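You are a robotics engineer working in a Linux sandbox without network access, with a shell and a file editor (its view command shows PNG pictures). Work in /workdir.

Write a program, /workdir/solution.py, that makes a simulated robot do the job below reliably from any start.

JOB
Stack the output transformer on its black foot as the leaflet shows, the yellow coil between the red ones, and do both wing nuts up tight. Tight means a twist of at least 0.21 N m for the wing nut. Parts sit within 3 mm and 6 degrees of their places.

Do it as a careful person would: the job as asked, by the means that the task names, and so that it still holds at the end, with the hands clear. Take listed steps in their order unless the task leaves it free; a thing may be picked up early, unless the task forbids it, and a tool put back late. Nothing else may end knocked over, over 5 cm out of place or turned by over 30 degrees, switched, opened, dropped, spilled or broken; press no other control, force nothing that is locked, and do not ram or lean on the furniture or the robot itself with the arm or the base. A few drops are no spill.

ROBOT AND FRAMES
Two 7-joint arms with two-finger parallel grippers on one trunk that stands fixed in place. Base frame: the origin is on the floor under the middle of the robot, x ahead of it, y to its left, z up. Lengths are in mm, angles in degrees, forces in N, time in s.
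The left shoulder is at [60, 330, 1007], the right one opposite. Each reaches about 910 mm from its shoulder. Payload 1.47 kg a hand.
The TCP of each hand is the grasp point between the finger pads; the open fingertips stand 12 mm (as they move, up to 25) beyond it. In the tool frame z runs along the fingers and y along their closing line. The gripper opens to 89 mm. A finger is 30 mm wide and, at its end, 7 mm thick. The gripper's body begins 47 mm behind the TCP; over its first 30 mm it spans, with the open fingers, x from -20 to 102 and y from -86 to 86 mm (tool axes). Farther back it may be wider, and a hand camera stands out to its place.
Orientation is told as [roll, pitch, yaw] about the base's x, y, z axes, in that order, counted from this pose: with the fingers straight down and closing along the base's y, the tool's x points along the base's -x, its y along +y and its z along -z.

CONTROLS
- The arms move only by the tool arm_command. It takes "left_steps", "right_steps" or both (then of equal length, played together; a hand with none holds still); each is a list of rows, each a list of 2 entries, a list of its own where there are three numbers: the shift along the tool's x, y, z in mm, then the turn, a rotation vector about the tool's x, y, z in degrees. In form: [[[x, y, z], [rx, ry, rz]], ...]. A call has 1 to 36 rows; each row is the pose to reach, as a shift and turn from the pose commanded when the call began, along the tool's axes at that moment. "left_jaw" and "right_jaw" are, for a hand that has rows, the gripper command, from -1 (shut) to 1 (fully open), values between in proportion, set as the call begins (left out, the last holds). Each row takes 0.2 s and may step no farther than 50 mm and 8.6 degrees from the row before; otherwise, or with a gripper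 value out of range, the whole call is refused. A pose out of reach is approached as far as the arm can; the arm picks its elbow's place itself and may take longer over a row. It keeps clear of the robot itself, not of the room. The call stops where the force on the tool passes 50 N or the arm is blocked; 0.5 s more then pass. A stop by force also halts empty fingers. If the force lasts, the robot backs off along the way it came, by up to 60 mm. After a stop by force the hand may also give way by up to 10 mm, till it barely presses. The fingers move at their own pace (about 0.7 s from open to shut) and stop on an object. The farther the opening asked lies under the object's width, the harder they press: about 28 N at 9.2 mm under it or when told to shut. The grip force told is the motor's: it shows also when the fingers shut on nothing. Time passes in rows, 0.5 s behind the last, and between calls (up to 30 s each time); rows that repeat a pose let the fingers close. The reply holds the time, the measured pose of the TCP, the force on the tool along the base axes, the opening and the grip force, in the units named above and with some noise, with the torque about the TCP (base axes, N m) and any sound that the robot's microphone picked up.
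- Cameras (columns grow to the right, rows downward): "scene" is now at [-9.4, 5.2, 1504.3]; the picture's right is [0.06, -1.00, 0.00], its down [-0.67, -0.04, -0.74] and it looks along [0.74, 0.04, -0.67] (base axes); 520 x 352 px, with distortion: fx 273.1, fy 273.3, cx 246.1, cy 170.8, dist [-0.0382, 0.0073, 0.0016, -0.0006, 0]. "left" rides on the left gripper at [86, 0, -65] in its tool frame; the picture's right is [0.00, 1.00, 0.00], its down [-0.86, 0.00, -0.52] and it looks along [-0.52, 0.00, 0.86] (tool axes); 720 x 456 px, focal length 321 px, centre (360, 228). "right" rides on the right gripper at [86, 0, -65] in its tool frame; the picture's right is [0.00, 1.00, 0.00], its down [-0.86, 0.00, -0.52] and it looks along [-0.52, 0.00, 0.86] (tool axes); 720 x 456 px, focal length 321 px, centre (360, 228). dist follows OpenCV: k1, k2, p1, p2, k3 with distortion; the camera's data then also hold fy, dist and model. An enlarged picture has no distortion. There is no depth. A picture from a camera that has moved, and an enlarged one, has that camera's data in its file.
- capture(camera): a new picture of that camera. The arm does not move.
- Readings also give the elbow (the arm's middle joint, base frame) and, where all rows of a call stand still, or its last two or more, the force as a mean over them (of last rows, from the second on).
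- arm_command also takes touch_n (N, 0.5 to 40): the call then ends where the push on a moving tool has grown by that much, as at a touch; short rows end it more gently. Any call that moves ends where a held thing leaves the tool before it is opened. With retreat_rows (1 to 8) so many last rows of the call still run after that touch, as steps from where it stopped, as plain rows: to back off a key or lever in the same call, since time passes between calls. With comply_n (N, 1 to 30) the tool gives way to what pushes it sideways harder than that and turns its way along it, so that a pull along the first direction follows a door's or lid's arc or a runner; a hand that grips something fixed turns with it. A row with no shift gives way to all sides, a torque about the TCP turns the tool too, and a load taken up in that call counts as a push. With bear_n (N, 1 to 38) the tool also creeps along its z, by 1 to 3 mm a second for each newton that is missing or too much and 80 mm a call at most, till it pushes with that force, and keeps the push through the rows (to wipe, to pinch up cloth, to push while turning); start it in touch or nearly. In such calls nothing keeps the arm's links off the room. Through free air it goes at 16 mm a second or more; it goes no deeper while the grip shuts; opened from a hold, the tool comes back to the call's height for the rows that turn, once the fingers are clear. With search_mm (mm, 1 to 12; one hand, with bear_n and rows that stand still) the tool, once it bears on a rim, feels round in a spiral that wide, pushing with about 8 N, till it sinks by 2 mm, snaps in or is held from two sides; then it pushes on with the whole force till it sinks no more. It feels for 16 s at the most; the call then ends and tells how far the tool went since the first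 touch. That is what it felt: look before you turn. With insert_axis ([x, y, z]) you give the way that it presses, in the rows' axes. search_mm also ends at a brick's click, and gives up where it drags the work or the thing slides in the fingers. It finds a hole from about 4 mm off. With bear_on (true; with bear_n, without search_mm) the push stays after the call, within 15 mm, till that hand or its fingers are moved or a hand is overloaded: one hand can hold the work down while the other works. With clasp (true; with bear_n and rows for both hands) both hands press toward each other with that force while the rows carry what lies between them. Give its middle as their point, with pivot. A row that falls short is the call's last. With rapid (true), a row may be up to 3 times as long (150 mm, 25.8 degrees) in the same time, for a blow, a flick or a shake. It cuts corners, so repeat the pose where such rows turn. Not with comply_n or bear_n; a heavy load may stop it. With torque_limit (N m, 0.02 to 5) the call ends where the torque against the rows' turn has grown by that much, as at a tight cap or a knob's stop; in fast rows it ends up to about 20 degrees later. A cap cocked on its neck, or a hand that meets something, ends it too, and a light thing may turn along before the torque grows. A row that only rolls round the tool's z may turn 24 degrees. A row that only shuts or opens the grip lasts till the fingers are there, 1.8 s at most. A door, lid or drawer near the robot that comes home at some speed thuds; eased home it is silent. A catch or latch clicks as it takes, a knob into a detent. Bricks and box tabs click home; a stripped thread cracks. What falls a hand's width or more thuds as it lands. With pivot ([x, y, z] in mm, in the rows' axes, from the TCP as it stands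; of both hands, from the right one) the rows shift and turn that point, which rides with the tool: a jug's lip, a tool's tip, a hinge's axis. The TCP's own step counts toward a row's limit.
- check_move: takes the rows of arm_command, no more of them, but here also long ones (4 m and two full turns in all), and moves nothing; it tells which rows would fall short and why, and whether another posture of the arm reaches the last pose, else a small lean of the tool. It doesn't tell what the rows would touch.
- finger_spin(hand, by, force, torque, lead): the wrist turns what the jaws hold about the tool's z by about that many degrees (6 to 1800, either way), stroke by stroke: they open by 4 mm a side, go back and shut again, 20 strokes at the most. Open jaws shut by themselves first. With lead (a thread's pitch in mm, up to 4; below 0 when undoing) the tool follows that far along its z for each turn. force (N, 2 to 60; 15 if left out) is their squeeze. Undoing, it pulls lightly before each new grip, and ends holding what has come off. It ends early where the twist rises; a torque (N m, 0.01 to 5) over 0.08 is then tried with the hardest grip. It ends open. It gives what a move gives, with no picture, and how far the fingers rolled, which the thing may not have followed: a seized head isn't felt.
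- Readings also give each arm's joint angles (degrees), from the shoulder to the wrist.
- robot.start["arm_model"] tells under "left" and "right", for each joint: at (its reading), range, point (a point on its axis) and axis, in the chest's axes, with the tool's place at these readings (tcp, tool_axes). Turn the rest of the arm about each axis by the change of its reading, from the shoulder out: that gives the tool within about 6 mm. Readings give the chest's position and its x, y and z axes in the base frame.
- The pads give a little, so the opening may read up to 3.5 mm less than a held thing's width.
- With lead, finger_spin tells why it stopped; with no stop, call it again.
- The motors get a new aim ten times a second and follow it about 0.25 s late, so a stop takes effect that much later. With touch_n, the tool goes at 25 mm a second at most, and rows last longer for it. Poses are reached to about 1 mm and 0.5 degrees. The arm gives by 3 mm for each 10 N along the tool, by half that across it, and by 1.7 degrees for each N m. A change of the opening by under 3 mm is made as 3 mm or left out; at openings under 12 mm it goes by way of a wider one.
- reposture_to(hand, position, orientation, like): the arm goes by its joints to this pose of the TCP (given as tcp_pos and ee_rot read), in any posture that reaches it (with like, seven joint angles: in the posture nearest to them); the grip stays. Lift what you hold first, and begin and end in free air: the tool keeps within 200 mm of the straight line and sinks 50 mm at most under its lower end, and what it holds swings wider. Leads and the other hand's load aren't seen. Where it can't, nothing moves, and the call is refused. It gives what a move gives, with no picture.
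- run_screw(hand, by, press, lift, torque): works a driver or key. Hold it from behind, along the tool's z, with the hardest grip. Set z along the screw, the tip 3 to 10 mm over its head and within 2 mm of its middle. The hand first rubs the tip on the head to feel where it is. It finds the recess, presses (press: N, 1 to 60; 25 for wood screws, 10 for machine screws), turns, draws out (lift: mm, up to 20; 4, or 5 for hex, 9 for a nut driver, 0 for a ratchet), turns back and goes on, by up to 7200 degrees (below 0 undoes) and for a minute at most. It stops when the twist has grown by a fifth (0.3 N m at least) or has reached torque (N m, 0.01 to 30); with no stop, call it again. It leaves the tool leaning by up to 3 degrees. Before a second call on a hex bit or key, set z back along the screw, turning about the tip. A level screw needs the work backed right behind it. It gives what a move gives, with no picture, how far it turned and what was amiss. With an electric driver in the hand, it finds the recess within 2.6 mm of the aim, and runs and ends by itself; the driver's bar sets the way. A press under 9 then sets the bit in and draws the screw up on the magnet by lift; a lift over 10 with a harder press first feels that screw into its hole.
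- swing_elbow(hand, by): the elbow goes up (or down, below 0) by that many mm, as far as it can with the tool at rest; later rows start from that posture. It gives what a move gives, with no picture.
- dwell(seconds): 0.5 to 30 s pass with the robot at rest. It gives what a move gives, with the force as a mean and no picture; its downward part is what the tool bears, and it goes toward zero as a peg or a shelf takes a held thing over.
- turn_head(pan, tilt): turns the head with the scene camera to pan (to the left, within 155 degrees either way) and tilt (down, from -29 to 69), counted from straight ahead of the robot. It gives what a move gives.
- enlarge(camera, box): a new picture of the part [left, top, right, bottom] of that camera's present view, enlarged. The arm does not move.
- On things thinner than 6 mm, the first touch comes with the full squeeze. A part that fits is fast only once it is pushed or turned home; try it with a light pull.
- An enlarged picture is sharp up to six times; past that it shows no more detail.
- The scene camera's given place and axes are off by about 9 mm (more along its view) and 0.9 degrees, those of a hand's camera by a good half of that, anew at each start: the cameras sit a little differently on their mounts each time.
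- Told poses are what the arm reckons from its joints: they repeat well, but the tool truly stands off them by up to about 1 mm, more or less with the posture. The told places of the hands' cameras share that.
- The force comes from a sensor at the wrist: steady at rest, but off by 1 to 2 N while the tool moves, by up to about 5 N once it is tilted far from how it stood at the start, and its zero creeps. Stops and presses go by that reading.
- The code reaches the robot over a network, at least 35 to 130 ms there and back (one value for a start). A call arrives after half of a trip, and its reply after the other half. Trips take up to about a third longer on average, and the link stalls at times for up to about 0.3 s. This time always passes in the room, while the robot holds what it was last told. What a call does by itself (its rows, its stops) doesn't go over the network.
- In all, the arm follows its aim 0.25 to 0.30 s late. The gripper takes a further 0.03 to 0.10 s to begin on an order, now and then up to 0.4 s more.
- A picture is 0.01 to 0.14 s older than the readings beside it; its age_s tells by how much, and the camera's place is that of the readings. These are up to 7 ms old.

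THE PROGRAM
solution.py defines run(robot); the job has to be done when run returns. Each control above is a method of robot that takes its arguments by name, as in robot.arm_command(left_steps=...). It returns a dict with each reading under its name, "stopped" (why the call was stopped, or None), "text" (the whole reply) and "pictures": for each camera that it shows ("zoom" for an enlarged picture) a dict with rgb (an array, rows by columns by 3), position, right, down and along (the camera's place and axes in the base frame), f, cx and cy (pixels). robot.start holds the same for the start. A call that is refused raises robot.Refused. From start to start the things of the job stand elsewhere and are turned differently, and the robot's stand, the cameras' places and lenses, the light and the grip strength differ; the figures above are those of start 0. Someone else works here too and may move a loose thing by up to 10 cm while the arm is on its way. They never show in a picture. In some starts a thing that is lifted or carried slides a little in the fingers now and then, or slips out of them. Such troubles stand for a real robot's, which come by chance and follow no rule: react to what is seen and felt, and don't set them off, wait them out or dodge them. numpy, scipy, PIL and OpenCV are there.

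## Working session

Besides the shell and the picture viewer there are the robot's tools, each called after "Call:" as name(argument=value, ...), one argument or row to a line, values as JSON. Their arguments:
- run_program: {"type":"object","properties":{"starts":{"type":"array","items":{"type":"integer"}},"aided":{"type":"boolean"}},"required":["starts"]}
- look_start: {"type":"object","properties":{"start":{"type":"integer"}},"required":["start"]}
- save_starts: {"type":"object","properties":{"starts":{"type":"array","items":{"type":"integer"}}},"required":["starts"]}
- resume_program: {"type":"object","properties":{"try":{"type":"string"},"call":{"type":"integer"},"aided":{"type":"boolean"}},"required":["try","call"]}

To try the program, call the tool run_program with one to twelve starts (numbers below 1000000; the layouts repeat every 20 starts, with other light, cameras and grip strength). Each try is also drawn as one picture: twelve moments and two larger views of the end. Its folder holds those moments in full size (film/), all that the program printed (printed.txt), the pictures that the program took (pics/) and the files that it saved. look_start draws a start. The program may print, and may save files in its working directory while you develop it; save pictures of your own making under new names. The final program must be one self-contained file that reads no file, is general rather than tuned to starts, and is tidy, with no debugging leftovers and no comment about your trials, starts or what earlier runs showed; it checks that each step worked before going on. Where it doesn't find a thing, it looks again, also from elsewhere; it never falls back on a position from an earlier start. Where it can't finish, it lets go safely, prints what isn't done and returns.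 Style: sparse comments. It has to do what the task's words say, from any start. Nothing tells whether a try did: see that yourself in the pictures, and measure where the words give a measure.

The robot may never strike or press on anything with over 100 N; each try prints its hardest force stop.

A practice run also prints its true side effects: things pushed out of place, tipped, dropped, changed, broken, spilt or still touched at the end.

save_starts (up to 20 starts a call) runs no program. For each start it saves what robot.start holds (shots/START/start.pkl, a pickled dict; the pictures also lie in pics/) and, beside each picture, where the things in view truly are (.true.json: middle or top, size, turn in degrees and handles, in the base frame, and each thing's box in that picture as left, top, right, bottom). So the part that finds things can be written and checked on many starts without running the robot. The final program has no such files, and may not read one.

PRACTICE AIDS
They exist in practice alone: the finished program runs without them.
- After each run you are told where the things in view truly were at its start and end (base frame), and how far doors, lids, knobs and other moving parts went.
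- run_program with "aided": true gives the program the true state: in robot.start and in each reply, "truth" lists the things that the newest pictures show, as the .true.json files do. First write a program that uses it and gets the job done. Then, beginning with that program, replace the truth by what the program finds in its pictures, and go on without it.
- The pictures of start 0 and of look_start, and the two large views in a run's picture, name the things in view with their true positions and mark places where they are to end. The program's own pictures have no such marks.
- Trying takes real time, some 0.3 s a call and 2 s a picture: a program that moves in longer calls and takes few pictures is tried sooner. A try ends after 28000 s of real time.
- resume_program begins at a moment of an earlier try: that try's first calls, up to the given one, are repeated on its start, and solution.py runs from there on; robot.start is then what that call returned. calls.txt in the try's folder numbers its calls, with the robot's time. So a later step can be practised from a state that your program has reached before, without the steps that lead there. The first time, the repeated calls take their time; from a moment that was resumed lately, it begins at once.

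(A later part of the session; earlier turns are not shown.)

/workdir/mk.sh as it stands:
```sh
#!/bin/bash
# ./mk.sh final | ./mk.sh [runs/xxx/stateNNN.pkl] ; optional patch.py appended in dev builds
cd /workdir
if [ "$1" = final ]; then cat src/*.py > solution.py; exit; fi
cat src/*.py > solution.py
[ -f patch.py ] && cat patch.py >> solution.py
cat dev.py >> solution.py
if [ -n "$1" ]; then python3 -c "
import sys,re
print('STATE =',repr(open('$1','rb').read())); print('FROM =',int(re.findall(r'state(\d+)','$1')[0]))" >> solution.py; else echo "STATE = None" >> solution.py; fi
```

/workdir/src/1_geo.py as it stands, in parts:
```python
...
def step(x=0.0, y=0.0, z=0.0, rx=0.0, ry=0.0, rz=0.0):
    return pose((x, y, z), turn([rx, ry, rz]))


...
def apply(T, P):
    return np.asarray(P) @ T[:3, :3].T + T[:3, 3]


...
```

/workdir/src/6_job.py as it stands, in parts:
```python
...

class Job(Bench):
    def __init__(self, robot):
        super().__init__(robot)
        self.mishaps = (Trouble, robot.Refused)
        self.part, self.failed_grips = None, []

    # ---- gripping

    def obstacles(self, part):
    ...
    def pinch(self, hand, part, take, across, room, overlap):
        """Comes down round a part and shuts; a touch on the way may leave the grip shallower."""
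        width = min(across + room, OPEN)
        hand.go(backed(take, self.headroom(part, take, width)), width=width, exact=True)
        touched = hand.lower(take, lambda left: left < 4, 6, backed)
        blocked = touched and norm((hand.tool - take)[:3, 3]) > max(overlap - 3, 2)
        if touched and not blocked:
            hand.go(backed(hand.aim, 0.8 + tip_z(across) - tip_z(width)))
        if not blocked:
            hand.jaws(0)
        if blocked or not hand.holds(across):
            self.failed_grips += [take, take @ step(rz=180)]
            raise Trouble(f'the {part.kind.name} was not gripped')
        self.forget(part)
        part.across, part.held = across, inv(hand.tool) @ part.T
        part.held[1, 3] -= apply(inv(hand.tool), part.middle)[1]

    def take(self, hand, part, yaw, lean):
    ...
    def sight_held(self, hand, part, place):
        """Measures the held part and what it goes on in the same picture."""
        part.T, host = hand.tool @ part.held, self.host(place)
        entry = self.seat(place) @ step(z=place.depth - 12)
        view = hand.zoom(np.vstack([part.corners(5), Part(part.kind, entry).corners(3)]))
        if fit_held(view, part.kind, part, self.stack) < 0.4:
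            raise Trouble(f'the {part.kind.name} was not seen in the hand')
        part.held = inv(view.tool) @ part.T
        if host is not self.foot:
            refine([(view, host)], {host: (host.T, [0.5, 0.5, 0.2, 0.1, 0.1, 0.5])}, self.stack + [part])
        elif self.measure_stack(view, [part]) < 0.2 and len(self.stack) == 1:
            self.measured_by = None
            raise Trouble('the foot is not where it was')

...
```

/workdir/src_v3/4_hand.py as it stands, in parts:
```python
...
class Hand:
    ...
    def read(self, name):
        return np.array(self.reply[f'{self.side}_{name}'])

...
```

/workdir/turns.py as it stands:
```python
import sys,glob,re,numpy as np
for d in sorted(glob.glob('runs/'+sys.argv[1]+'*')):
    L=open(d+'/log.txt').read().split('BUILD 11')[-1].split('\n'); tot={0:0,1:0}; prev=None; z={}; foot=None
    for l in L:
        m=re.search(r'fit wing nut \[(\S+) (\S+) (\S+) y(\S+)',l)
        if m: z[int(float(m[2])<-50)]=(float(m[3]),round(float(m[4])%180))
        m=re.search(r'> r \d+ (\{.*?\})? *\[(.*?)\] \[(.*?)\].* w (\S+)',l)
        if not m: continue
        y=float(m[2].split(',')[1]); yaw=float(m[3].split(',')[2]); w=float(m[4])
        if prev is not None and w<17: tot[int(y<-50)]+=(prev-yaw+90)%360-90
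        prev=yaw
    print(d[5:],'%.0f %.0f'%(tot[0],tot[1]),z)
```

```bash
cd /workdir && cat src/5_bench.py; cat dev.py
```

```text
# ---------------------------------------------------------------- the bench

class Part(Body):
    """While in a hand, held is its pose in the tool's frame and across its width between the pads.
    travel is how far a nut has been screwed down."""

    def __init__(self, kind, T, share=0.0, inspected=False):
        super().__init__(kind.shape, T)
        self.kind, self.share, self.inspected = kind, share, inspected
        self.held, self.across, self.place, self.travel = None, None, None, 0.0

    @property
    def middle(self):
        return apply(self.T, (0, 0, self.kind.height / 2))

    def corners(self, margin):
        P = self.shape.marks[:, :3]
        return apply(self.T, list(product(*zip(P.min(0) - margin, P.max(0) + margin))))


class Place:
    """Where a part goes: x and z in its host's frame, and over what depth it is guided there."""

    def __init__(self, kind, x, z, depth=None, host=FOOT):
        self.kind, self.x, self.z, self.host = kind, x, z, host
        self.over_studs = depth is None
        self.depth = STUD_TOP - z if self.over_studs else depth


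BAR_Z = POCKET_Z + CORE.height
CHANNEL_Z = BAR_Z + BAR.height + 2.5 - CHANNEL.height
COLLAR_Z = CHANNEL_Z + CHANNEL.height
STRIP_Z = COLLAR_Z + COLLAR.height
NUT_Z = STRIP_Z + STRIP.height + 0.2
THREAD_Z = STUD_TOP - 9.0
FREE_RUN = THREAD_Z - NUT_Z - 0.5
PITCH, WINGS_FREE, TIGHT = 1.0, 40.0, 0.42
LEAFLET = [
    Place(CORE, 0, POCKET_Z, 10.7 - POCKET_Z),
    *[Place(kind, 0, 12.7 + 12.1 * i, 38.1 - 12.1 * i, CORE) for i, kind in enumerate((RED, YELLOW, RED))],
    Place(BAR, 0, BAR_Z, 0),
    Place(CHANNEL, 0, CHANNEL_Z),
    *[Place(COLLAR, x, COLLAR_Z) for x in (STUD_X, -STUD_X)],
    Place(STRIP, 0, STRIP_Z),
    *[Place(NUT, x, THREAD_Z) for x in (STUD_X, -STUD_X)],
]
LOOSE = (CORE, RED, YELLOW, BAR, CHANNEL, COLLAR, STRIP, NUT)
SURE = 0.55
LANE = 112.0


class Bench:
    """What is known of the board and the things on it, and how the hands look for more."""

    def __init__(self, robot):
        self.robot = robot
        self.hands = [Hand(robot, side) for side in ('left', 'right')]
        self.board = self.active = self.measured_by = None
        self.stack, self.loose, self.rests = [], [], []

    @property
    def foot(self):
        return self.stack[0]

    @property
    def floor(self):
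        return self.board[2, 3]

    @property
    def things(self):
        return self.stack + self.loose

    def host(self, place):
        return next(p for p in self.stack if p.kind is place.host)

    def seat(self, place):
        return self.host(place).T @ step(place.x, 0, place.z)

    def sits(self, part, place, within):
        off = apply(inv(self.seat(place)), part.T[:3, 3])
        off[2] = max(off[2], 0) if part.kind is NUT else off[2]
        askew = abs(wrap(yaw_of(part.T) - yaw_of(self.foot.T), 180)) * (not part.kind.small)
        return norm(off) < within and max(askew, tilt_of(part.T) / (1 + part.kind.small)) < 4

    def ground(self, point):
        """The height of what lies under a point: the board, or the table round it."""
        return self.floor - BOARD_THICK * (abs(apply(inv(self.board), point)[:2]) > BOARD_HALF).any()

    # ---- getting about

    def nearest(self, point):
        return min(self.hands, key=lambda hand: norm(hand.shoulder - point))

    def own_side(self, hand, point):
        """Any farther beyond the board's middle, a hand could meet the other one where that is parked."""
        return hand.sign * apply(inv(self.board), point)[0] > -100

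    def lookout(self, hand, along=0.0, ahead=0.0):
        T = self.board @ step(hand.sign * (200 + along), 25 - ahead, 240)
        return pose(T[:3, 3], attitude(yaw_of(self.board) + 90, 22))

    def overhead(self, hand, point, roll, height):
        T = step(*point[:2], max(self.floor + STUD_TOP + 35, point[2] + height))
        return pose(T[:3, 3], attitude(hand.bearing(T) + 180 + roll))

    def park(self, hand):
        T = self.board @ step(hand.sign * 320, 120, 230)
        self.cross(hand, pose(T[:3, 3], attitude(hand.bearing(T) + 180 + hand.roll(hand.aim) / 2)))

    def cross(self, hand, goal, width=OPEN):
        """Takes an empty hand over the studs to the goal, with the other one out of its way."""
        if hand is not self.active:
            other, = [h for h in self.hands if h is not hand]
            if abs(apply(inv(self.board), other.aim[:3, 3])[0]) < 300:
                self.active = other
                self.park(other)
            self.active = hand
        high = self.floor + STUD_TOP + 50
        over = [at_height(T, high) for T in (hand.aim, goal) if T[2, 3] < high]
        if hand.aim[2, 3] < high and hand.width < width - 3:
            hand.go(over.pop(0))
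        hand.go(*over, goal, width=width)

    # ---- the first look round

    def prepare(self):
        for hand in self.hands:
            ready = hand.shoulder + (460, -80 * hand.sign, np.clip(hand.aim[2, 3] - hand.shoulder[2], 15, 95))
            way = np.linspace(hand.aim[:3, 3], ready, int(norm(ready - hand.aim[:3, 3]) / 45) + 2)
            hand.send([pose(p, hand.aim[:3, :3]) for p in way[1:]], OPEN)
        whole, self.board = find_board(self.robot.start['pictures']['scene'])
        for pan, tilt in ((0, 45), (25, 40), (-25, 40), (0, 30), (0, 58)):
            if whole < 0.93:
                self.robot.turn_head(pan=pan, tilt=tilt)
                seen = find_board(self.robot.capture(camera='scene')['pictures']['scene'])
                whole, self.board = max((whole, self.board), seen, key=lambda s: s[0])
        if self.board is None:
            raise Trouble('the board was not found')
        for hand in self.hands:
            hand.reposture(hand.ease(self.lookout(hand)))
            self.survey(hand)
        for shift, hand in product(((110, 0), (20, -60)), self.hands[::-1]):
            if Counter(p.kind for p in LEAFLET) - Counter(p.kind for p in self.loose):
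                hand.go(self.lookout(hand, *shift))
                self.gather(hand.shoot())
        for hand in self.hands[::-1]:
            hand.floor = self.feel_board(hand)

    def survey(self, hand):
        for along, ahead in ((0, 0), (-60, 40), (40, -30), (-100, -30), (-20, 80)):
            hand.go(self.lookout(hand, along, ahead))
            if hand.finger_sights or hand.calibrate():
                view = hand.shoot()
                if self.stack or self.find_foot(hand, view):
                    return self.gather(view)
        raise Trouble('the foot was not found')

    def find_foot(self, hand, view):
        board = fit_board(view, self.board)
        for _, T in [] if board is None else spot(view, FOOT, board, 2):
            foot = Part(FOOT, T)
            fit_standing(view, FOOT, foot, (), 12, 3)
            if fit_standing(hand.zoom(foot.corners(5)), FOOT, foot, (), 6, 6) > 0.45:
                foot.T = facing(foot.T, yaw_of(board), 180)
                self.stack, self.board = [foot], at_height(board, foot.T[2, 3])
                return True
        return False

    def gather(self, view):
        """Notes the upright loose parts that a picture shows."""
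        for kind, (likeness, T) in [(kind, found) for kind in LOOSE for found in spot(view, kind, self.board)]:
            part = Part(kind, T)
            share = fit_standing(view, kind, part, self.stack, 5 if kind.small else 12, 3 * (kind.stand > 0))
            part.share = share + likeness / 2
            rivals = self.rivals(part)
            on_foot = (abs(apply(inv(self.foot.T), part.middle)[:2]) < FOOT.half).all()
            core_top = kind is BAR and any(p.kind is CORE for p in rivals)
            if share > SURE and not (on_foot or core_top) and part.share > max([p.share for p in rivals] + [0.8]):
                self.note(part)

    def rivals(self, part):
        """The noted parts that claim the same place, unless this one leans on them."""
        return [p for p in self.loose
                if norm((p.middle - part.middle)[:2]) < 0.8 * (min(p.kind.half) + min(part.kind.half))
                and not (tilt_of(part.T) > 3.5 and part.middle[2] > p.middle[2] + 4)]

    def forget(self, *parts):
        self.loose = [p for p in self.loose if p not in parts]

    def note(self, part):
        self.forget(*self.rivals(part))
        self.loose.append(part)
        self.rests.append(part.points)

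    # ---- measuring the foot

    def refit_foot(self, sights, sd, priors, others=()):
        foot, before = self.foot, self.foot.T
        share = refine(sights, {foot: (level(before), sd), **priors}, self.stack + list(others))
        for part in self.stack[1:]:
            part.T = foot.T @ inv(before) @ part.T
        return share

    def measure_stack(self, view, others=()):
        return self.refit_foot([(view, self.foot)], [0.5, 0.5, 0.25, 0.01, 0.01, 0.5], {}, others)

    def feel_board(self, hand):
        """The board's height as this arm reckons it."""
        for x in (0, 60, -60):
            T = self.foot.T @ step(x, 128, 22 + tip_z(16))
            self.cross(hand, pose(T[:3, 3], attitude(yaw_of(T) + 90)), 16)
            touched = hand.lower(raised(hand.aim, -32), lambda left: left < 19)
            height = hand.tool[2, 3] - tip_z(hand.width) - 0.5
            hand.go(raised(hand.aim, 20))
            if touched and height < self.floor + 9:
                return height
        return self.floor

    def take_bearings(self, hand):
        """Each arm errs in its own way, so the one that is to work measures the foot for itself."""
        if hand is self.measured_by:
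            return
        foot, views = Part(FOOT, at_height(self.foot.T, hand.floor)), []
        for y, height, yaw, lean in ((60, 110, 90, 15), (20, 50, 90 + 50 * hand.sign, 0)):
            self.cross(hand, pose(apply(foot.T, (0, y, STUD_TOP + height)), attitude(yaw_of(foot.T) + yaw, lean)))
            views.append(hand.zoom(foot.corners(10)))
        snap(views, foot, self.stack[1:], lattice(spread(8, 1), spread(8, 1), rz=spread(1, 1)), 1.0)
        before = [(body, body.T) for body in (*self.stack, hand.lens)]
        for part in self.stack[::-1]:
            part.T = foot.T @ inv(self.foot.T) @ part.T
        sights = [(view, self.foot) for view in views]
        self.refit_foot(sights + hand.finger_sights, [2, 2, 0.7, 0.01, 0.01, 2], {hand.lens: LENS_PRIOR})
        if self.refit_foot(sights, [0.1, 0.1, 0.1, 0.01, 0.01, 0.1], {}) < 0.25:
            for body, T in before:
                body.T = T
            if len(self.stack) == 1:
                self.cross(hand, self.lookout(hand))
                self.find_foot(hand, hand.shoot())
            raise Trouble('the foot is not where it was')
        rise = self.foot.T[2, 3] - self.floor
        self.board, self.measured_by = raised(self.board, rise), hand
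        for part in self.loose:
            part.T = raised(part.T, rise)

    # ---- looking for a part

    def possible(self, part):
        """A loose part is none of the stacked ones, and lies neither in them nor under the ground."""
        for other in self.stack:
            alike = np.allclose(other.kind.half, part.kind.half, atol=1)
            if alike and norm(other.middle - part.middle) < 7 or other.contains(part.points, -2):
                return False
        return part.points[:, 2].min() > self.ground(part.middle) - 4

    def inspect(self, kind, point):
        """Looks from three sides; gives the part that lies near the point in any attitude, if one does."""
        hand, views = self.nearest(point), []
        self.take_bearings(hand)
        box = point + np.array(list(product((-1, 1), repeat=3))) * (22 + 0.7 * kind.half[0]) * (1, 1, 0.3)
        for roll in (-75, 0, 75)[::1 if hand.roll(hand.aim) < 0 else -1]:
            self.cross(hand, self.overhead(hand, point, roll, 75))
            views.append(hand.zoom(box))
        for share, T in fit_lying(views, kind, point, self.stack):
            part = Part(kind, T, share + 1, inspected=True)
            if share > 0.5 and self.possible(part) and colour_match(views, kind, T, self.stack) > 0.4:
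                self.note(part)
                return part
        return None

    def search(self, kind, stations, near):
        """Inspects what has the kind's colour, the likeliest first, from one station after another."""
        seen = [p.middle for p in self.loose if p.kind is kind]
        for hand, station in stations:
            self.cross(hand, station)
            view, options = hand.shoot(), []
            eye = view.camera[:3, 3]
            for likeness, T in spot(view, kind, self.board):
                top = T[:3, 3] + UP * kind.height
                point = np.r_[top[:2], self.floor + kind.stand / 2 + min(kind.height, 36) / 2]
                explained = any(p.hides(eye, [2 * top - eye], 3)[0] for p in self.things)
                options.append((norm((point - near)[:2]) / 400 + 0.4 * explained - likeness, point))
            for _, point in sorted(options, key=lambda o: o[0])[:3]:
                if all(norm((point - p)[:2]) > 12 for p in seen):
                    seen.append(point)
                    part = self.inspect(kind, point)
                    if part:
                        return part
        return None

    def find(self, place, near):
        """A part for the place: the one last seen near a point, else a known one, else any."""
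        kind, part = place.kind, None
        if near is not None:
            seat = apply(self.seat(place), (0, 0, kind.height / 2))
            if norm((near - seat)[:2]) < 45:
                for point in seat, seat + UP * place.depth, np.r_[self.foot.T[:2, 3], seat[2]]:
                    part = part or self.inspect(kind, point)
            hand = self.nearest(near)
            part = part or self.search(kind, [(hand, self.overhead(hand, near, 0, 150))], near)
        part = part or max((p for p in self.loose if p.kind is kind), key=lambda p: p.share, default=None)
        near = self.foot.middle if near is None else near
        hands = sorted(self.hands, key=lambda hand: hand is not self.nearest(near))
        shifts = (0, 0), (90, -70), (-90, 70), (90, 70), (-160, -70)
        part = part or self.search(kind, [(h, self.lookout(h, *s)) for s in shifts for h in hands], near)
        if part is None:
            raise Stuck(f'no {kind.name} was found')
        return part




# ---- DEV TAIL
import pickle, time, os, io, traceback
np.set_printoptions(precision=2, suppress=True, linewidth=220)
LOG = open('log.txt', 'w'); CALLS = [0]; NOW = [0]; PICS = []; QUIET = [0]
def log(*a): print(CALLS[0], '%.0fs' % NOW[0], *a, file=LOG, flush=True)
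def ps(T): return '[%.1f %.1f %.1f y%.1f t%.1f]' % (*T[:3, 3], yaw_of(T), min(tilt_of(T), 180 - tilt_of(T)))
def kname(b): return b.kind.name if hasattr(b, 'kind') else '-'
class Spy:
    def __init__(s, r): s.r = r; s.start = r.start; s.Refused = r.Refused
    def __getattr__(s, n):
        if n in ('r',) or n.startswith('__'): raise AttributeError(n)
        def f(**k):
            try: r = getattr(s.r, n)(**k)
            except s.Refused as e: log('TROUBLE in call REFUSED', n, e); raise
            CALLS[0] += 1; NOW[0] = r.get('time_s', NOW[0])
            if n == 'check_move': log('   check', r['text'][:160])
            if n in ('arm_command', 'reposture_to'):
                side = k.get('hand') or ('left' if 'left_steps' in k else 'right')
                o = {a: (np.round(b, 2).tolist() if not isinstance(b, str) else b) for a, b in k.items() if not a.endswith('steps') and a not in ('hand', 'position', 'orientation', 'like')}
                x = [l for l in r['text'].split('\n') if not l.startswith(('left', 'right', 'chest', 'head', 'time_s'))]
                log('   >', side[0], len(k.get(side + '_steps', [])), o or '', r[side + '_tcp_pos'], r[side + '_ee_rot'], 'F', r[side + '_contact_force'], 'Tz', r[side + '_ft_torque'][2], 'w', r[side + '_gripper_width'], ' '.join(x)[:230])
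            return r
        return f
def keep(v, b, q, others):
    if v.f > 330:
        if not hasattr(v, 'n'): v.n = getattr(v, 'call', CALLS[0]); cv2.imwrite('z%03d.png' % v.n, v.rgb[..., ::-1]); PICS.append((v.n, dict(told=v.told, f=v.f, centre=v.centre, lens=v.lens.T, w=getattr(v, 'w', 89)), []))
        if v.n in [p[0] for p in PICS]: PICS[[p[0] for p in PICS].index(v.n)][2].append((kname(b), b.T.copy(), q, [(kname(o), o.T.copy()) for o in others if o is not b]))
_shoot = Hand.shoot
def shoot(self, box=None):
    v = _shoot(self, box); v.call, v.w = CALLS[0], self.width; return v
Hand.shoot = shoot
_refine = refine
def refine(sights, priors, others=(), reaches=(2, 1.2, 0.7, 0.5)):
    q = _refine(sights, priors, others, reaches); v, b = sights[0]
    if v.f > 330 and not QUIET[0]:
        for w, c in sights:
            if c is b: keep(w, b, q, others)
        log('     fit', kname(b), ps(b.T), '%.2f' % q, 'z%03d' % v.n)
    return q
_lying = fit_lying
def fit_lying(views, kind, middle, others, **k):
    QUIET[0] = 1; F = _lying(views, kind, middle, others, **k); QUIET[0] = 0
    for v in views: keep(v, Part(kind, F[0][1]), F[0][0], others)
    log('     lying', kind.name, middle.round(), ' '.join('%.2f' % q + ps(T) for q, T in [F[0]] + [f for f in F if apart(kind, f[1], F[0][1]) > 4][:1]), [v.call for v in views])
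    return F
SINGLE = {'K' + k.name: k for k in LOOSE + (FOOT,)}; SINGLE.update({'P%d' % i: p for i, p in enumerate(LEAFLET)}); SINGLE.update({'S' + k.name: k.shape for k in LOOSE + (FOOT,)})
CLS = dict(Lens=Lens, Part=Part, Body=Body, View=View, Hand=Hand, Shape=Shape); SINGLE.update(CLS)
class Pk(pickle.Pickler):
    def persistent_id(s, o): return 'robot' if isinstance(o, Spy) else next((k for k, v in SINGLE.items() if v is o), None)
class Un(pickle.Unpickler):
    def persistent_load(s, k): return SINGLE[k]
def save_state(self):
    for h in self.hands:
        for v, _ in h.finger_sights: v.blurred = {}
    st = {k: v for k, v in self.__dict__.items() if k != 'mishaps'}; rs = [h.reply for h in self.hands]
    for h in self.hands: h.reply = {k: v for k, v in h.reply.items() if k != 'pictures'}
    with open('state%03d.pkl' % CALLS[0], 'wb') as f: Pk(f).dump(st)
def wrapm(name):
    f = getattr(Job, name)
    def g(self, *a, **k):
        if name in ('build', 'do_up'): save_state(self)
        if name == 'build': log('BUILD', len(self.stack) - 1, a[0].kind.name, '' if len(self.stack) > 1 else ' '.join(p.kind.name[:3] + '%.2f' % p.share for p in self.loose))
        if name == 'do_up': log('BUILD 11 up')
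        if name == 'pinch': log('  pinch', ps(a[2]), np.array(a[3:]))
        if name == 'put_down': log('  NOTE PUT'); log('  put', ps(a[2]), ps(a[2] @ a[1].held))
        try: r = f(self, *a, **k)
        except Trouble as t:
            if not hasattr(t, 'told'): t.told = 1; log('TROUBLE in', name, t)
            raise
        if name == 'plan': log('  plan', r and (r[0].side, r[1:]))
        if name == 'inspect': log('  NOTE', 'I(%s)' % (r and '%.2f,%.0f' % (r.share - 1, tilt_of(r.T))))
        if name == 'feel_board': log('  felt %.1f' % r)
        if name == 'sight_held': log('  held', step_of(inv(pose(R=DOWN)) @ a[1].held))
        if name == 'tighten': log('  NOTE', 'T' if r else 't')
        if name == 'run_down': log('  NOTE R')
        if name == 'confirm': log('  seat off', step_of(inv(self.seat(a[2])) @ a[1].T))
        return r
    setattr(Job, name, g)
for n in 'build plan take insert confirm sight_held tighten run_down find recover pinch put_down rearrange inspect feel_board do_up sight_nut take_bearings release'.split(): wrapm(n)
_run = run; _init = Job.__init__
def run(robot):
    robot = Spy(robot)
    if STATE:
        SINGLE['robot'] = robot; st = Un(io.BytesIO(STATE)).load(); CALLS[0] = FROM; del SINGLE['robot']
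        def init(self, r): self.__dict__.update(st); self.mishaps = (Trouble, r.Refused)
        Job.__init__ = init
    try: _run(robot)
    except Exception: log(traceback.format_exc()); print(traceback.format_exc()[-500:])
    pickle.dump(PICS, open('fits.pkl', 'wb'))
```

```bash
cd /workdir && cat src/1_geo.py src/2_parts.py src/4_hand.py
```

```text
"""Stacks the output transformer on its foot and does both wing nuts up."""
from collections import Counter
from copy import copy
from itertools import product

import cv2
import numpy as np
from numpy.linalg import inv, norm
from scipy.spatial.transform import Rotation

UP = np.array([0.0, 0.0, 1.0])


class Trouble(Exception):
    """A step did not work out."""


class Stuck(Exception):
    """The job can't be finished."""


# ---------------------------------------------------------------- poses

def turn(v):
    return Rotation.from_rotvec(v, degrees=True).as_matrix()


def turn_of(T):
    return Rotation.from_matrix(T[:3, :3]).as_rotvec(degrees=True)


def pose(p=(0, 0, 0), R=np.eye(3)):
    T = np.eye(4)
    T[:3, :3], T[:3, 3] = R, p
    return T


def step(x=0.0, y=0.0, z=0.0, rx=0.0, ry=0.0, rz=0.0):
    return pose((x, y, z), turn([rx, ry, rz]))


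def step_of(T):
    return np.r_[T[:3, 3], turn_of(T)]


def framed(p, axes):
    return pose(p, Rotation.from_matrix(np.transpose(axes)).as_matrix())


def apply(T, P):
    return np.asarray(P) @ T[:3, :3].T + T[:3, 3]


def unit(v):
    return v / norm(v, axis=-1, keepdims=True)


def yaw_of(T):
    return np.degrees(np.arctan2(-T[0, 1], T[1, 1]))


def tilt_of(T):
    return np.degrees(np.arccos(np.clip(T[2, 2], -1, 1)))


def level(T):
    return step(*T[:3, 3], rz=yaw_of(T))


def wrap(angle, period=360):
    return (angle + period / 2) % period - period / 2


def facing(T, yaw, symmetry):
    """Of the level poses that look alike, the one whose yaw is nearest to this."""
    return step(*T[:3, 3], rz=yaw + wrap(yaw_of(T) - yaw, symmetry))


def spread(span, pitch):
    n = int(round(span / pitch))
    return np.arange(-n, n + 1) * pitch


def lattice(x=0, y=0, z=0, rx=0, ry=0, rz=0):
    d = np.stack(np.meshgrid(x, y, z, rx, ry, rz, indexing='ij'), -1).reshape(-1, 6)
    T = np.tile(np.eye(4), (len(d), 1, 1))
    T[:, :3, 3], T[:, :3, :3] = d[:, :3], turn(d[:, 3:])
    return T


# ---------------------------------------------------------------- shapes

class Shape:
    """Points along a thing's edges, and the boxes and rods that it fills."""

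    def __init__(self):
        self.marks = np.zeros((0, 7))
        self.boxes, self.rods = [], []

    def line(self, a, b, n, radius=0.0):
        a, b = np.array(a, float), np.array(b, float)
        rows = [np.r_[a + t * (b - a), unit(b - a), radius] for t in (np.arange(n) + 0.5) / n]
        self.marks = np.vstack([self.marks, rows])

    def ring(self, x, y, z, r, n):
        a = (np.arange(n) + 0.5) * 2 * np.pi / n
        rows = [[x + r * c, y + r * s, z, -s, c, 0, 0] for c, s in zip(np.cos(a), np.sin(a))]
        self.marks = np.vstack([self.marks, rows])

    def rect(self, x, a, b, z, na, nb, cut=1.0):
        for k in (-1, 1):
            self.line((x - a + cut, k * b, z), (x + a - cut, k * b, z), na)
            self.line((x + k * a, cut - b, z), (x + k * a, b - cut, z), nb)

    def posts(self, x, a, b, z0, z1, n):
        for i in (-1, 1):
            for k in (-1, 1):
                self.line((x + i * a, k * b, z0), (x + i * a, k * b, z1), n)

    def flanks(self, x, r, z0, z1, n):
        for k in (-1, 1):
            self.line((x, 0, z0), (x, 0, z1), n, k * r)

    def box(self, a, b):
        self.boxes.append((np.minimum(a, b), np.maximum(a, b)))

    def rod(self, x, y, r, z0, z1):
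        self.rods.append((x, y, r, z0, z1))


class Body:
    """A shape at a pose."""

    def __init__(self, shape, T):
        self.shape, self.T = shape, T

    def outline(self, eye):
        """Edge points and their directions in the body's frame, as seen from eye."""
        P, D, radius = np.split(self.shape.marks, (3, 6), axis=1)
        return P + radius * unit(np.cross(D, P - apply(inv(self.T), eye)) + 1e-9), D

    @property
    def points(self):
        return apply(self.T, self.shape.marks[:, :3])

    @property
    def bottom(self):
        return (np.array(self.shape.boxes) * self.T[2, :3]).min(1).sum(1).min() + self.T[2, 3]

    def contains(self, P, grow):
        Q, boxes = apply(inv(self.T), P)[:, None], np.reshape(self.shape.boxes, (-1, 2, 3))
        return ((Q > boxes[:, 0] - grow) & (Q < boxes[:, 1] + grow)).all(2).any()

    def hides(self, eye, P, grow):
        o = apply(inv(self.T), eye)
        d = apply(inv(self.T), P) - o
        d[abs(d) < 1e-9] = 1e-9
        out = np.zeros(len(P), bool)
        for lo, hi in self.shape.boxes:
            a, b = (lo - grow - o) / d, (hi + grow - o) / d
            out |= np.maximum(np.minimum(a, b).max(1), 0) < np.minimum(np.maximum(a, b).min(1), 1)
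        for x, y, r, z0, z1 in self.shape.rods:
            e, dd = o[:2] - (x, y), (d[:, :2] ** 2).sum(1)
            mid = -d[:, :2] @ e / dd
            half = np.sqrt(np.maximum(mid ** 2 - (e @ e - (r + grow) ** 2) / dd, 0))
            a, b = (z0 - grow - o[2]) / d[:, 2], (z1 + grow - o[2]) / d[:, 2]
            enter = np.maximum(np.maximum(mid - half, np.minimum(a, b)), 0)
            out |= enter < np.minimum(np.minimum(mid + half, np.maximum(a, b)), 1)
        return out


# ---------------------------------------------------------------- the parts
# Frames: origin at the bottom's middle, x along the foot's length, z up. Sizes in mm.

STUD_X, STUD_TOP, POCKET_Z = 54.0, 103.0, 4.0
BOARD_HALF, BOARD_THICK = np.array([400.0, 140.0]), 12.0


def foot_shape():
    s = Shape()
    s.rect(0, 42.0, 16.1, 10.7, 16, 6, 2)
    s.rect(0, 40.65, 14.75, 10.7, 8, 3, 3)
    for k in (-1, 1):
        s.line((-34, k * 39.85, 3.55), (34, k * 39.85, 3.55), 12)
        s.line((-34, k * 39.85, 0), (34, k * 39.85, 0), 12)
        s.line((-40, k * 16.1, 3.55), (40, k * 16.1, 3.55), 8)
        s.flanks(k * STUD_X, 2.96, 10, STUD_TOP - 20, 20)
        s.ring(k * STUD_X, 0, STUD_TOP + 0.1, 1.98, 12)
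        s.rod(k * STUD_X, 0, 2.96, 0, STUD_TOP - 1)
        s.rod(k * STUD_X, 0, 5.5, 0, 7.5)
    s.box((-75, -40, 0), (75, 40, 3.55))
    s.box((-42, -16.1, 0), (42, 16.1, POCKET_Z))
    for k in (-1, 1):
        s.box((-42, k * 14.8, 0), (42, k * 16.1, 10.7))
        s.box((k * 40.7, -16.1, 0), (k * 42, 16.1, 10.7))
    return s


def core_shape():
    s = Shape()
    for x, a, n in ((0, 12.56, 8), (31.75, 6.2, 4), (-31.75, 6.2, 4)):
        s.rect(x, a, 12.41, 50.8, n, 8)
        s.posts(x, a, 12.41, 14.6, 48.8, 6)
        s.box((x - a, -12.41, 0), (x + a, 12.41, 50.8))
    for i in (-1, 1):
        for k in (-1, 1):
            s.line((i * 13.6, k * 12.41, 12.62), (i * 24.5, k * 12.41, 12.62), 3)
    s.rect(0, 37.94, 12.41, 0, 4, 4)
    s.box((-37.94, -12.41, 0), (37.94, 12.41, 12.62))
    return s


def coil_shape():
    s = Shape()
    s.rect(0, 24.72, 27.02, 12.09, 12, 12, 5.5)
    s.rect(0, 13.23, 13.05, 12.09, 10, 10)
    s.rect(0, 24.72, 27.02, 0, 5, 5, 6)
    s.box((-24.72, -27.02, 0), (24.72, 27.02, 12.09))
    return s


def bar_shape():
    s = Shape()
    s.rect(0, 37.91, 12.32, 12.58, 20, 10)
    s.rect(0, 37.91, 12.32, 0.12, 8, 5)
    s.posts(0, 37.91, 12.32, 1, 11.5, 3)
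    s.box((-37.91, -12.32, 0.12), (37.91, 12.32, 12.58))
    return s


def channel_shape():
    s = Shape()
    s.rect(0, 66.76, 16.42, 11.86, 28, 10)
    for k in (-1, 1):
        s.ring(k * STUD_X, 0, 11.86, 3.73, 16)
        s.line((-64.7, k * 16.42, 0), (64.7, k * 16.42, 0), 10)
    s.posts(0, 66.76, 16.42, 1, 11, 3)
    s.box((-66.76, -16.42, 0), (66.76, 16.42, 11.86))
    return s


def strip_shape():
    s = Shape()
    s.rect(0, 66.92, 16.88, 3.6, 28, 10)
    s.rect(0, 66.92, 16.88, 0, 10, 5)
    for k in (-1, 1):
        s.ring(k * STUD_X, 0, 3.6, 3.68, 16)
        for x in (-18, 0, 18):
            s.ring(x, k * 9, 10.39, 2.19, 6)
            s.rod(x, k * 9, 2.19, 3.6, 10.39)
    s.box((-66.92, -16.88, 0), (66.92, 16.88, 3.6))
    return s


def sleeve_shape(outer=8.03, inner=3.5, height=13.94):
    s = Shape()
    s.ring(0, 0, height, outer, 32)
    s.ring(0, 0, height, inner, 20)
    s.ring(0, 0, 0, outer, 24)
    s.flanks(0, outer, 1, height - 1, 5)
    s.rod(0, 0, outer, 0, height)
    return s


def nut_shape():
    s = sleeve_shape(6.8, 3.3, 8.95)
    wing = [(7.15, 2.48), (11.85, 3.87), (16.42, 10.88), (15.48, 16.84), (11, 17.33), (8.02, 12.77)]
    for e in (-1, 1):
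        for y in (-1.25, 1.25):
            for (x0, z0), (x1, z1), n in zip(wing, wing[1:], (2, 3, 3, 2, 4)):
                s.line((e * x0, y, z0), (e * x1, y, z1), n)
        for x0, x1, z0, z1 in ((6, 10, 3.5, 11), (9, 12.5, 4.8, 14), (12, 15.7, 10, 16.3)):
            s.box((e * x0, -1.25, z0), (e * x1, 1.25, z1))
    return s


def tip_z(width):
    """How far the fingertips stand beyond the TCP."""
    return np.sqrt(55 ** 2 - (width / 2 - 8.9) ** 2) - 30.04


def finger_bulk(width):
    s, tip = Shape(), tip_z(width)
    for k in (-1, 1):
        for x, thick, back, front in ((12.5, 7.5, 9, 0), (15.5, 7.5, 45, 3), (9, 14, 45, 7), (16, 26, 90, 38)):
            s.box((-x, k * (width / 2 + 0.7), tip - back), (x, k * (width / 2 + thick), tip - front))
    return s


def gripper_bulk(width):
    """The fingers and, with room to spare, the knuckles, the camera and the wrist."""
    s, side = finger_bulk(width), 69 + width / 4
    s.box((-24, -side, -130), (29, side, tip_z(width) - 57))
    s.box((29, -50, -130), (107, 50, -55))
    s.box((-58, -58, -330), (58, 58, -73))
    return s


def finger_edges():
    """Outline of the fully open fingers, in the tool's frame."""
    s = Shape()
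    for k in (-1, 1):
        s.line((-14.49, k * 44.35, -14), (-14.57, k * 44.35, 7), 10)
        s.line((-11, k * 44.35, 10.55), (10, k * 44.35, 10.63), 12)
        s.line((15.37, k * 47.3, 10.13), (15.37, k * 50.7, 10.13), 8)
        s.line((16.07, k * 51.21, -3), (16.03, k * 51.21, 7), 10)
    return s


class Kind:
    """half: footprint; tint: means and spreads of its colours against the board's (see tints);
    low: where the fingertips end, over its bottom; stand: how high a rest may hold it."""

    def __init__(self, name, shape, half, height, tint, low=1.3, stand=0.0, hole=0.0, symmetry=180):
        self.name, self.shape, self.half, self.height = name, shape, half, height
        self.tint, self.low, self.stand, self.hole, self.symmetry = tint, low, stand, hole, symmetry
        self.width, self.overlap, self.small = 2 * half[1], height - low, half[0] < 20

    def likeness(self, tints, slack=1.0):
        mean, sd = np.array(self.tint)
        return np.exp(-(((tints[..., None, :] - mean) / (slack * sd)) ** 2).sum(-1).min(-1) ** 2 / 8)


IRON = ((-0.6, -0.19, -0.24), (0.4, 0.07, 0.08))
BRASS = (((0.4, -0.12, 0.22), (0, 0.06, 0.58), (-0.7, 0.22, 0.9)),
         ((0.18, 0.1, 0.2), (0.3, 0.12, 0.17), (0.5, 0.12, 0.35)))
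FOOT = Kind('foot', foot_shape(), (75, 40), 3.55, ((-0.9, -0.17, -0.2), (0.6, 0.07, 0.08)))
CORE = Kind('core', core_shape(), (38, 12.7), 50.8, IRON, low=16)
RED = Kind('red coil', coil_shape(), (24.7, 27), 12.1, ((-1.2, 0.95, -0.08), (0.7, 0.35, 0.3)), hole=10)
YELLOW = Kind('yellow coil', coil_shape(), (24.7, 27), 12.1, ((0, 0.05, 1.3), (0.5, 0.15, 0.4)), hole=10)
BAR = Kind('bar', bar_shape(), (38, 12.7), 12.7, IRON, low=0.5, stand=8)
CHANNEL = Kind('channel', channel_shape(), (66.8, 16.5), 11.9, ((0.2, -0.21, -0.22), (0.4, 0.07, 0.08)),
               low=0.5, stand=5)
COLLAR = Kind('collar', sleeve_shape(), (8, 8), 13.94, ((0.42, -0.15, -0.17), (0.25, 0.07, 0.08)),
              low=2, symmetry=30)
STRIP = Kind('strip', strip_shape(), (66.9, 17), 3.6, ((-0.55, 0.18, 0.02), (0.45, 0.09, 0.11)),
             low=-5, stand=8)
NUT = Kind('wing nut', nut_shape(), (13, 6.8), 8.95, BRASS, low=1.5)


# ---------------------------------------------------------------- the arms

DOWN = np.diag([-1.0, 1.0, -1.0])
OPEN = 89.0
UNSURE = np.array([0.7, 0.25]) ** 2


def attitude(yaw, lean=0.0):
    """Fingers down; a lean raises the camera's side."""
    return turn([0, 0, yaw]) @ turn([0, lean, 0]) @ DOWN


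def lean_of(tool):
    return 180 - tilt_of(tool)


def raised(T, by):
    return pose(by * UP) @ T


def at_height(T, z):
    return raised(T, z - T[2, 3])


def backed(T, by):
    """Raised as steeply as the plane of the pads allows."""
    y = T[:3, 1]
    return pose(by * unit(UP - y[2] * y)) @ T


class Hand:
    def __init__(self, robot, side):
        start = robot.start
        self.robot, self.side, self.sign = robot, side, 1 if side == 'left' else -1
        joint = np.array(start['arm_model'][side]['point'][0])
        self.shoulder = np.array(start['chest position']) + joint @ np.array(start['chest axes'])
        self.lens, self.floor, self.strained = Lens(), None, False
        self.reply, self.bias, self.offsets = start, np.zeros(3), []
        self.aim, self.doubt, self.finger_sights = self.tool, UNSURE, []

    def read(self, name):
        return np.array(self.reply[f'{self.side}_{name}'])

    @property
    def tool(self):
        R = Rotation.from_euler('xyz', self.read('ee_rot'), degrees=True).as_matrix() @ DOWN
        return pose(self.read('tcp_pos') + self.bias, R)

    @property
    def width(self):
        return float(self.read('gripper_width'))

    @property
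    def twist(self):
        return float(self.read('ft_torque')[2])

    def holds(self, across):
        return -4.5 < self.width - across < 2.5

    def wrist(self, T):
        return apply(T, (0, 0, -246.8)) - self.shoulder

    def spare_reach(self, T):
        w = self.wrist(T)
        a = w @ T[:3, 2]
        return 648.8 - np.hypot(a, np.sqrt(w @ w - a * a) - 76)

    def bearing(self, T):
        x, y = T[:2, 3] - self.shoulder[:2]
        return np.degrees(np.arctan2(y, x))

    def roll(self, T):
        """The last joint's angle from the middle of its range, counted like the yaw."""
        return wrap(yaw_of(T) - self.bearing(T) - 180)

    def ease(self, T, spare=6.5):
        """The pose, tipped about the fingertips just enough to lie within reach."""
        for _ in range(6):
            lack = spare - self.spare_reach(T)
            if lack < 0.05:
                break
            tip = pose(apply(T, (0, 0, 22)))
            T = tip @ pose(R=turn(unit(np.cross(self.wrist(T), UP)) * min(lack / 4.6, 8))) @ inv(tip) @ T
        return T

    def rows(self, poses):
        return {f'{self.side}_steps': [step_of(inv(self.aim) @ T).reshape(2, 3).tolist() for T in poses]}

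    def reaches(self, *goals):
        rows = self.path(goals, 50)
        reply = self.robot.check_move(**self.rows(rows[::-(len(rows) // 36 + 1)][::-1]))
        return 'fall short' not in reply['text']

    def send(self, poses, width=None, **options):
        """Plays one row for each pose and gives the reason if the call was stopped."""
        for i in range(0, len(poses), 36):
            batch = poses[i:i + 36]
            call = self.rows(batch)
            if width is not None:
                call[f'{self.side}_jaw'] = float(np.clip(2 * width / OPEN - 1, -1, 1))
            self.reply = self.robot.arm_command(**call, **options)
            self.doubt = self.doubt + ((0.004 * norm((batch[-1] - self.aim)[:3, 3])) ** 2 + 0.005, 0.0005)
            self.aim = batch[-1]
            if self.reply['stopped'] or 'bear_n' in options or 'measured one' in self.reply['text']:
                self.aim, self.doubt = self.tool, UNSURE
            if self.reply['stopped']:
                return self.reply['stopped']
        return None

    def settle(self, noise):
        """Rows count from the commanded pose; readings in free air tell where that lies."""
        gain = self.doubt / (self.doubt + np.square(noise))
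        self.aim = self.aim @ step(*np.repeat(gain, 3) * step_of(inv(self.aim) @ self.tool))
        self.doubt = self.doubt * (1 - gain)

    def path(self, goals, pace):
        """Rows through the goals, rolling the way that the wrist allows."""
        rows, a = [self.aim], self.aim
        for b in goals:
            by = self.roll(b) - self.roll(a) + self.bearing(b) - self.bearing(a)
            rest = turn_of(inv(a) @ step(rz=-by) @ b)
            n = int(max(norm(b[:3, 3] - a[:3, 3]) / pace, abs(by) / 8, norm(rest) / 8) * 6) + 1
            fine = [self.ease(pose(a[:3, 3] + s * (b[:3, 3] - a[:3, 3]),
                                   turn([0, 0, s * by]) @ a[:3, :3] @ turn(s * rest)))
                    for s in np.arange(1, n + 1) / n]
            for T, following in zip(fine, fine[1:]):
                d = step_of(inv(rows[-1]) @ following)
                if norm(d[:3]) > pace or norm(d[3:]) > 8.3:
                    rows.append(T)
            rows.append(fine[-1])
            a = b
        return rows[1:]

    def go(self, *goals, width=None, pace=45.0, exact=False):
        """A move through free air. An exact one ends with a step that clears the motors' dead band."""
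        if exact:
            before = backed(goals[-1], 2.5) @ step(rz=1.2)
            goals = (*goals[:-1], before, before, goals[-1])
        rows = self.path(goals, pace)
        why = self.send(rows + rows[-1:], width)
        if why:
            raise Trouble(why)
        if abs(step_of(inv(rows[-1]) @ self.tool)).max() > (4 if exact else 12):
            self.aim, self.doubt, self.strained = self.tool, UNSURE, True
            raise Trouble(f'the {self.side} arm fell short')
        self.settle((0.35, 0.12) if exact else (0.8, 0.3))

    def lower(self, goal, slow, touch=5.0, way=raised):
        """Down to the goal, slowly where slow(distance left) says so; tells if it touched."""
        left, rows = norm((self.aim - goal)[:3, 3]), []
        while left > 0:
            left -= 1.3 if slow(left) else 4.0
            rows.append(self.ease(way(goal, max(left, 0))))
        return self.send(rows or [self.ease(goal)], touch_n=touch)

    def jaws(self, width):
        self.send([self.aim], width)

    def reposture(self, T):
        rpy = Rotation.from_matrix(T[:3, :3] @ DOWN).as_euler('xyz', degrees=True)
        like = [-self.sign * self.bearing(T), 25, 0, 75, 0, 70, self.sign * self.roll(T)]
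        self.reply = self.robot.reposture_to(hand=self.side, position=T[:3, 3].tolist(),
                                             orientation=rpy.tolist(), like=[float(q) for q in like])
        self.aim, self.doubt, self.strained = self.tool, UNSURE, False
        if self.reply['stopped']:
            raise Trouble(self.reply['stopped'])

    def shoot(self, box=None):
        if box is None:
            picture = self.robot.capture(camera=self.side)['pictures'][self.side]
        else:
            picture = self.robot.enlarge(camera=self.side, box=[int(round(v)) for v in box])['pictures']['zoom']
        view = View(picture, self.lens, self.width)
        self.offsets.append(view.tool[:3, 3] - self.read('tcp_pos'))
        shift = np.median(self.offsets[-15:], axis=0) - self.bias
        self.bias, self.aim = self.bias + shift, pose(shift) @ self.aim
        return view

    def zoom(self, points):
        """A close-up of the points."""
        Q = apply(inv(self.tool @ MOUNT @ self.lens.T), points)
        uv = np.clip((360, 228) + 321 * Q[:, :2] / np.maximum(Q[:, 2:], 10), 0, (720, 456))
        full = np.array([720, 456])
        half = full / 2 * np.clip((np.ptp(uv, axis=0) / full).max(), 1 / 6, 0.98)
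        middle = np.clip((uv.min(0) + uv.max(0)) / 2, half, full - half)
        return self.shoot([*middle - half, *middle + half])

    def calibrate(self):
        views = [self.shoot(box) for box in ((100, 250, 310, 383), (410, 250, 620, 383))]
        for view in views:
            view.fingers = []
        fingers = Body(finger_edges(), views[0].tool)
        if calibrate(views, fingers) > 0.8:
            self.finger_sights = [(view, fingers) for view in views]
        return bool(self.finger_sights)
```

```bash
cd /workdir && python3 - <<'E'
p='src/6_job.py'; s=open(p).read()
old="""        part.held = inv(view.tool) @ part.T
        if host is not self.foot:"""
new="""        part.held = centred(inv(view.tool) @ part.T, part.kind, 0.3)
        part.T = view.tool @ part.held
        if host is not self.foot:"""
assert old in s; s=s.replace(old,new)
old="""        part.across, part.held = across, inv(hand.tool) @ part.T
        part.held[1, 3] -= apply(inv(hand.tool), part.middle)[1]
"""
new="""        part.across, part.held = across, centred(inv(hand.tool) @ part.T, part.kind)
"""
assert old in s; s=s.replace(old,new)
old="""class Job(Bench):"""
new='''def centred(held, kind, play=0.0):
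    """A part's pose in the tool's frame, moved to midway between the pads."""
    side = apply(held, (0, 0, kind.height / 2))[1]
    return step(y=np.clip(side, -play, play) - side) @ held


class Job(Bench):'''
s=s.replace(old,new)
open(p,'w').write(s)
E
grep -n "held\|TROUBLE\|fit core\|pinch" runs/052_start91/log.txt | head -40; for f in runs/052_start*/log.txt; do echo $f $(awk '/BUILD 1 /{exit} /  held/{print $0}' $f | head -3 | sed 's/.*held//'); done
```

```text
32:33 58s      fit core [757.4 170.6 755.6 y90.2 t0.0] 0.88 z033
33:33 58s   pinch [757.4 172.6 798.6 y90.2 t14.0] [25.4 14.  34.8]
39:39 70s      fit core [699.9 -48.0 791.3 y90.2 t0.3] 0.63 z039
40:39 70s      fit core [700.0 -33.2 782.2 y90.6 t10.3] 0.26 z039
42:39 70s   held [  9.87  -1.61 -43.31  -0.13 -14.13  -0.18]
44:41 72s      fit core [697.6 -50.6 790.1 y90.2 t0.3] 0.54 z041
45:41 72s      fit core [697.5 -35.4 781.0 y90.2 t10.9] 0.22 z041
47:41 72s   held [ 10.16  -3.46 -43.43  -0.14 -14.28  -0.19]
52:46 78s      fit core [697.7 -49.1 789.7 y90.0 t0.1] 0.06 z046
53:46 78s      fit core [697.6 -31.1 778.6 y90.3 t14.1] 0.26 z046
54:46 78s TROUBLE in sight_held the core was not seen in the hand
72:63 111s      fit core [590.1 98.1 754.7 y180.0 t0.0] 0.73 z063
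73:63 111s   pinch [588.2 98.1 797.6 y180.0 t13.0] [25.4 14.  34.8]
79:69 123s      fit core [698.0 -49.1 790.0 y90.4 t0.5] 0.57 z069
80:69 123s      fit core [698.0 -49.3 790.2 y90.3 t0.5] 0.60 z069
82:69 123s   held [  7.96  -1.47 -41.74  -0.07 -13.2    0.17]
87:74 130s      fit core [697.3 -50.2 789.7 y90.0 t0.5] 0.55 z074
88:74 130s      fit core [697.3 -52.2 791.2 y89.7 t1.2] 0.51 z074
90:74 130s   held [  8.1   -2.54 -41.71   0.01 -13.34   0.22]
93:77 138s    > l 5 {'bear_n': 6, 'search_mm': 2, 'insert_axis': [-0.23, -0.0, 0.97]} [695.8, -47.4, 802.3] [-0.2, 13.3, 90.1] F [1.0, -0.1, -3.4] Tz 0.0 w 24.8 the left tool went since the first touch: [3.0, 0.5, -9.0] stopped in row 5 (left hand): it sank and bears again, or is held from two sides; the commanded pose is now the measured one
97:81 142s      fit core [696.8 -50.6 759.5 y90.0 t0.1] 0.84 z081
104:83 145s   pinch [707.0 309.9 781.0 y90.3 t14.0] [54.  14.  10.8]
112:89 157s      fit core [696.8 -51.0 759.4 y90.0 t0.1] 0.75 z089
113:89 157s   held [  3.34   0.03 -26.04  -0.07 -14.78   0.09]
120:95 167s      fit core [697.0 -51.1 760.4 y90.0 t0.1] 0.83 z095
126:97 170s   pinch [789.1 309.6 781.4 y90.2 t14.0] [54.  14.  10.8]
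134:103 184s      fit core [696.9 -51.2 760.4 y90.0 t0.1] 0.50 z103
135:103 184s   held [  1.79   0.01 -26.88   0.26 -14.    -0.65]
142:109 193s      fit core [697.0 -51.1 760.6 y90.2 t0.1] 0.83 z109
148:111 197s   pinch [624.9 309.9 781.0 y90.3 t14.0] [54.  14.  10.8]
156:117 208s      fit core [696.9 -51.4 760.6 y90.1 t0.1] 0.50 z117
157:117 208s   held [  2.15   0.   -25.81  -0.04 -14.26  -0.16]
164:123 216s      fit core [697.0 -51.3 760.6 y90.1 t0.1] 0.82 z123
170:125 219s   pinch [657.4 175.1 791.3 y90.2 t14.0] [25.4 14.  12.2]
179:131 229s   held [  1.41   0.16 -28.01   0.03 -13.97  -0.27]
197:144 250s   pinch [712.1 -259.9 787.2 y-90.0 t0.0] [33.  14.  11.4]
206:150 261s   held [  0.09   0.12 -24.56   0.11  -0.11   0.09]
219:158 275s   pinch [641.1 -229.8 785.6 y-179.8 t4.0] [16.   14.   11.94]
228:164 287s   held [  0.31   0.09 -27.28   0.1   -4.03   0.02]
241:172 300s   pinch [642.4 -289.8 784.8 y-179.8 t0.0] [16.   14.   11.94]
runs/052_start83/log.txt [ 8.25 -0.36 -42.25 -0.08 -12.94 -0.43]
runs/052_start84/log.txt [ 8.72 -0.3 -42.84 -0.36 -13.88 -0.18]
runs/052_start85/log.txt [ 7.46 -0.34 -42.3 -0.42 -12.11 -0.12]
runs/052_start86/log.txt [ 7.4 -0.09 -41.81 0.11 -11.86 -0.24]
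runs/052_start87/log.txt
runs/052_start88/log.txt [ 7.58 -0.54 -42.39 -0.34 -12.05 -0.32] [ 7.59 -0.78 -42.43 -0.61 -12.08 -0.45]
runs/052_start89/log.txt [ 6.72 -0.09 -42.11 -0.09 -11.98 0.01]
runs/052_start90/log.txt [ 9.76 -0.4 -41.49 0.22 -13.92 0.22]
runs/052_start91/log.txt [ 9.87 -1.61 -43.31 -0.13 -14.13 -0.18] [ 10.16 -3.46 -43.43 -0.14 -14.28 -0.19] [ 7.96 -1.47 -41.74 -0.07 -13.2 0.17]
runs/052_start92/log.txt [ 7.93 -0.21 -42.04 -0.33 -13.05 -0.15]
runs/052_start93/log.txt [ 7.14 -0.01 -42.71 0.12 -12.88 -0.04]
runs/052_start94/log.txt [ 7.87 -0.53 -42.84 -0.52 -12.85 -0.18]
```

```bash
cd /workdir && ls patch.py 2>/dev/null; ./mk.sh && python3 -c "import ast;ast.parse(open('solution.py').read())" && awk 'length>120{print FILENAME": "FNR}' src/*.py; cat s.sh; cat sm.py | head -40
```

```text
python3 sm.py $1 | sed 's/ [a-z][a-z][a-z][01]\.[0-9][0-9]/./g; s/stopped in row //g; s/ hand): the held thing left the tool;\?/)SLIP/g; s/ |[0-9]*[a-z]*@[0-9]*/|/g'; python3 turns.py $1 | awk '{printf "%s/%s ",$2,$3}'; cat runs/$1*/printed.txt
import sys,glob,re
for d in sorted(glob.glob('runs/'+sys.argv[1]+'*')):
    L=open(d+'/log.txt').read().split('\n'); o=[]
    for l in L:
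        w=l.split()
        if 'BUILD' in l: o.append('|'+w[3]+w[4][:3]+'@'+w[0]+(' '+' '.join(w[5:]) if w[3]=='0' else ''))
        elif 'TROUBLE' in l and ' in build' not in l: o.append('T@'+w[0]+':'+' '.join(w[5:])[:60])
        elif 'search_mm' in l: o.append('SEARCH@'+w[0])
        elif 'touch_n' in l and "'touch_n': 5" in l: o.append('v')
        elif ' NOTE ' in l: o.append(' '.join(w[3:]))
        elif 'Error' in l: o.append(l[:100])
    print(d[5:],re.sub(r'T@\d+:dropped on purpose ','',' '.join(o)).replace('lies where it cannot be gripped','NOGRIP').replace('I(None)','I-').replace(' v',''),L[-2].split()[1] if len(L)>1 and len(L[-2].split())>1 else '')
```

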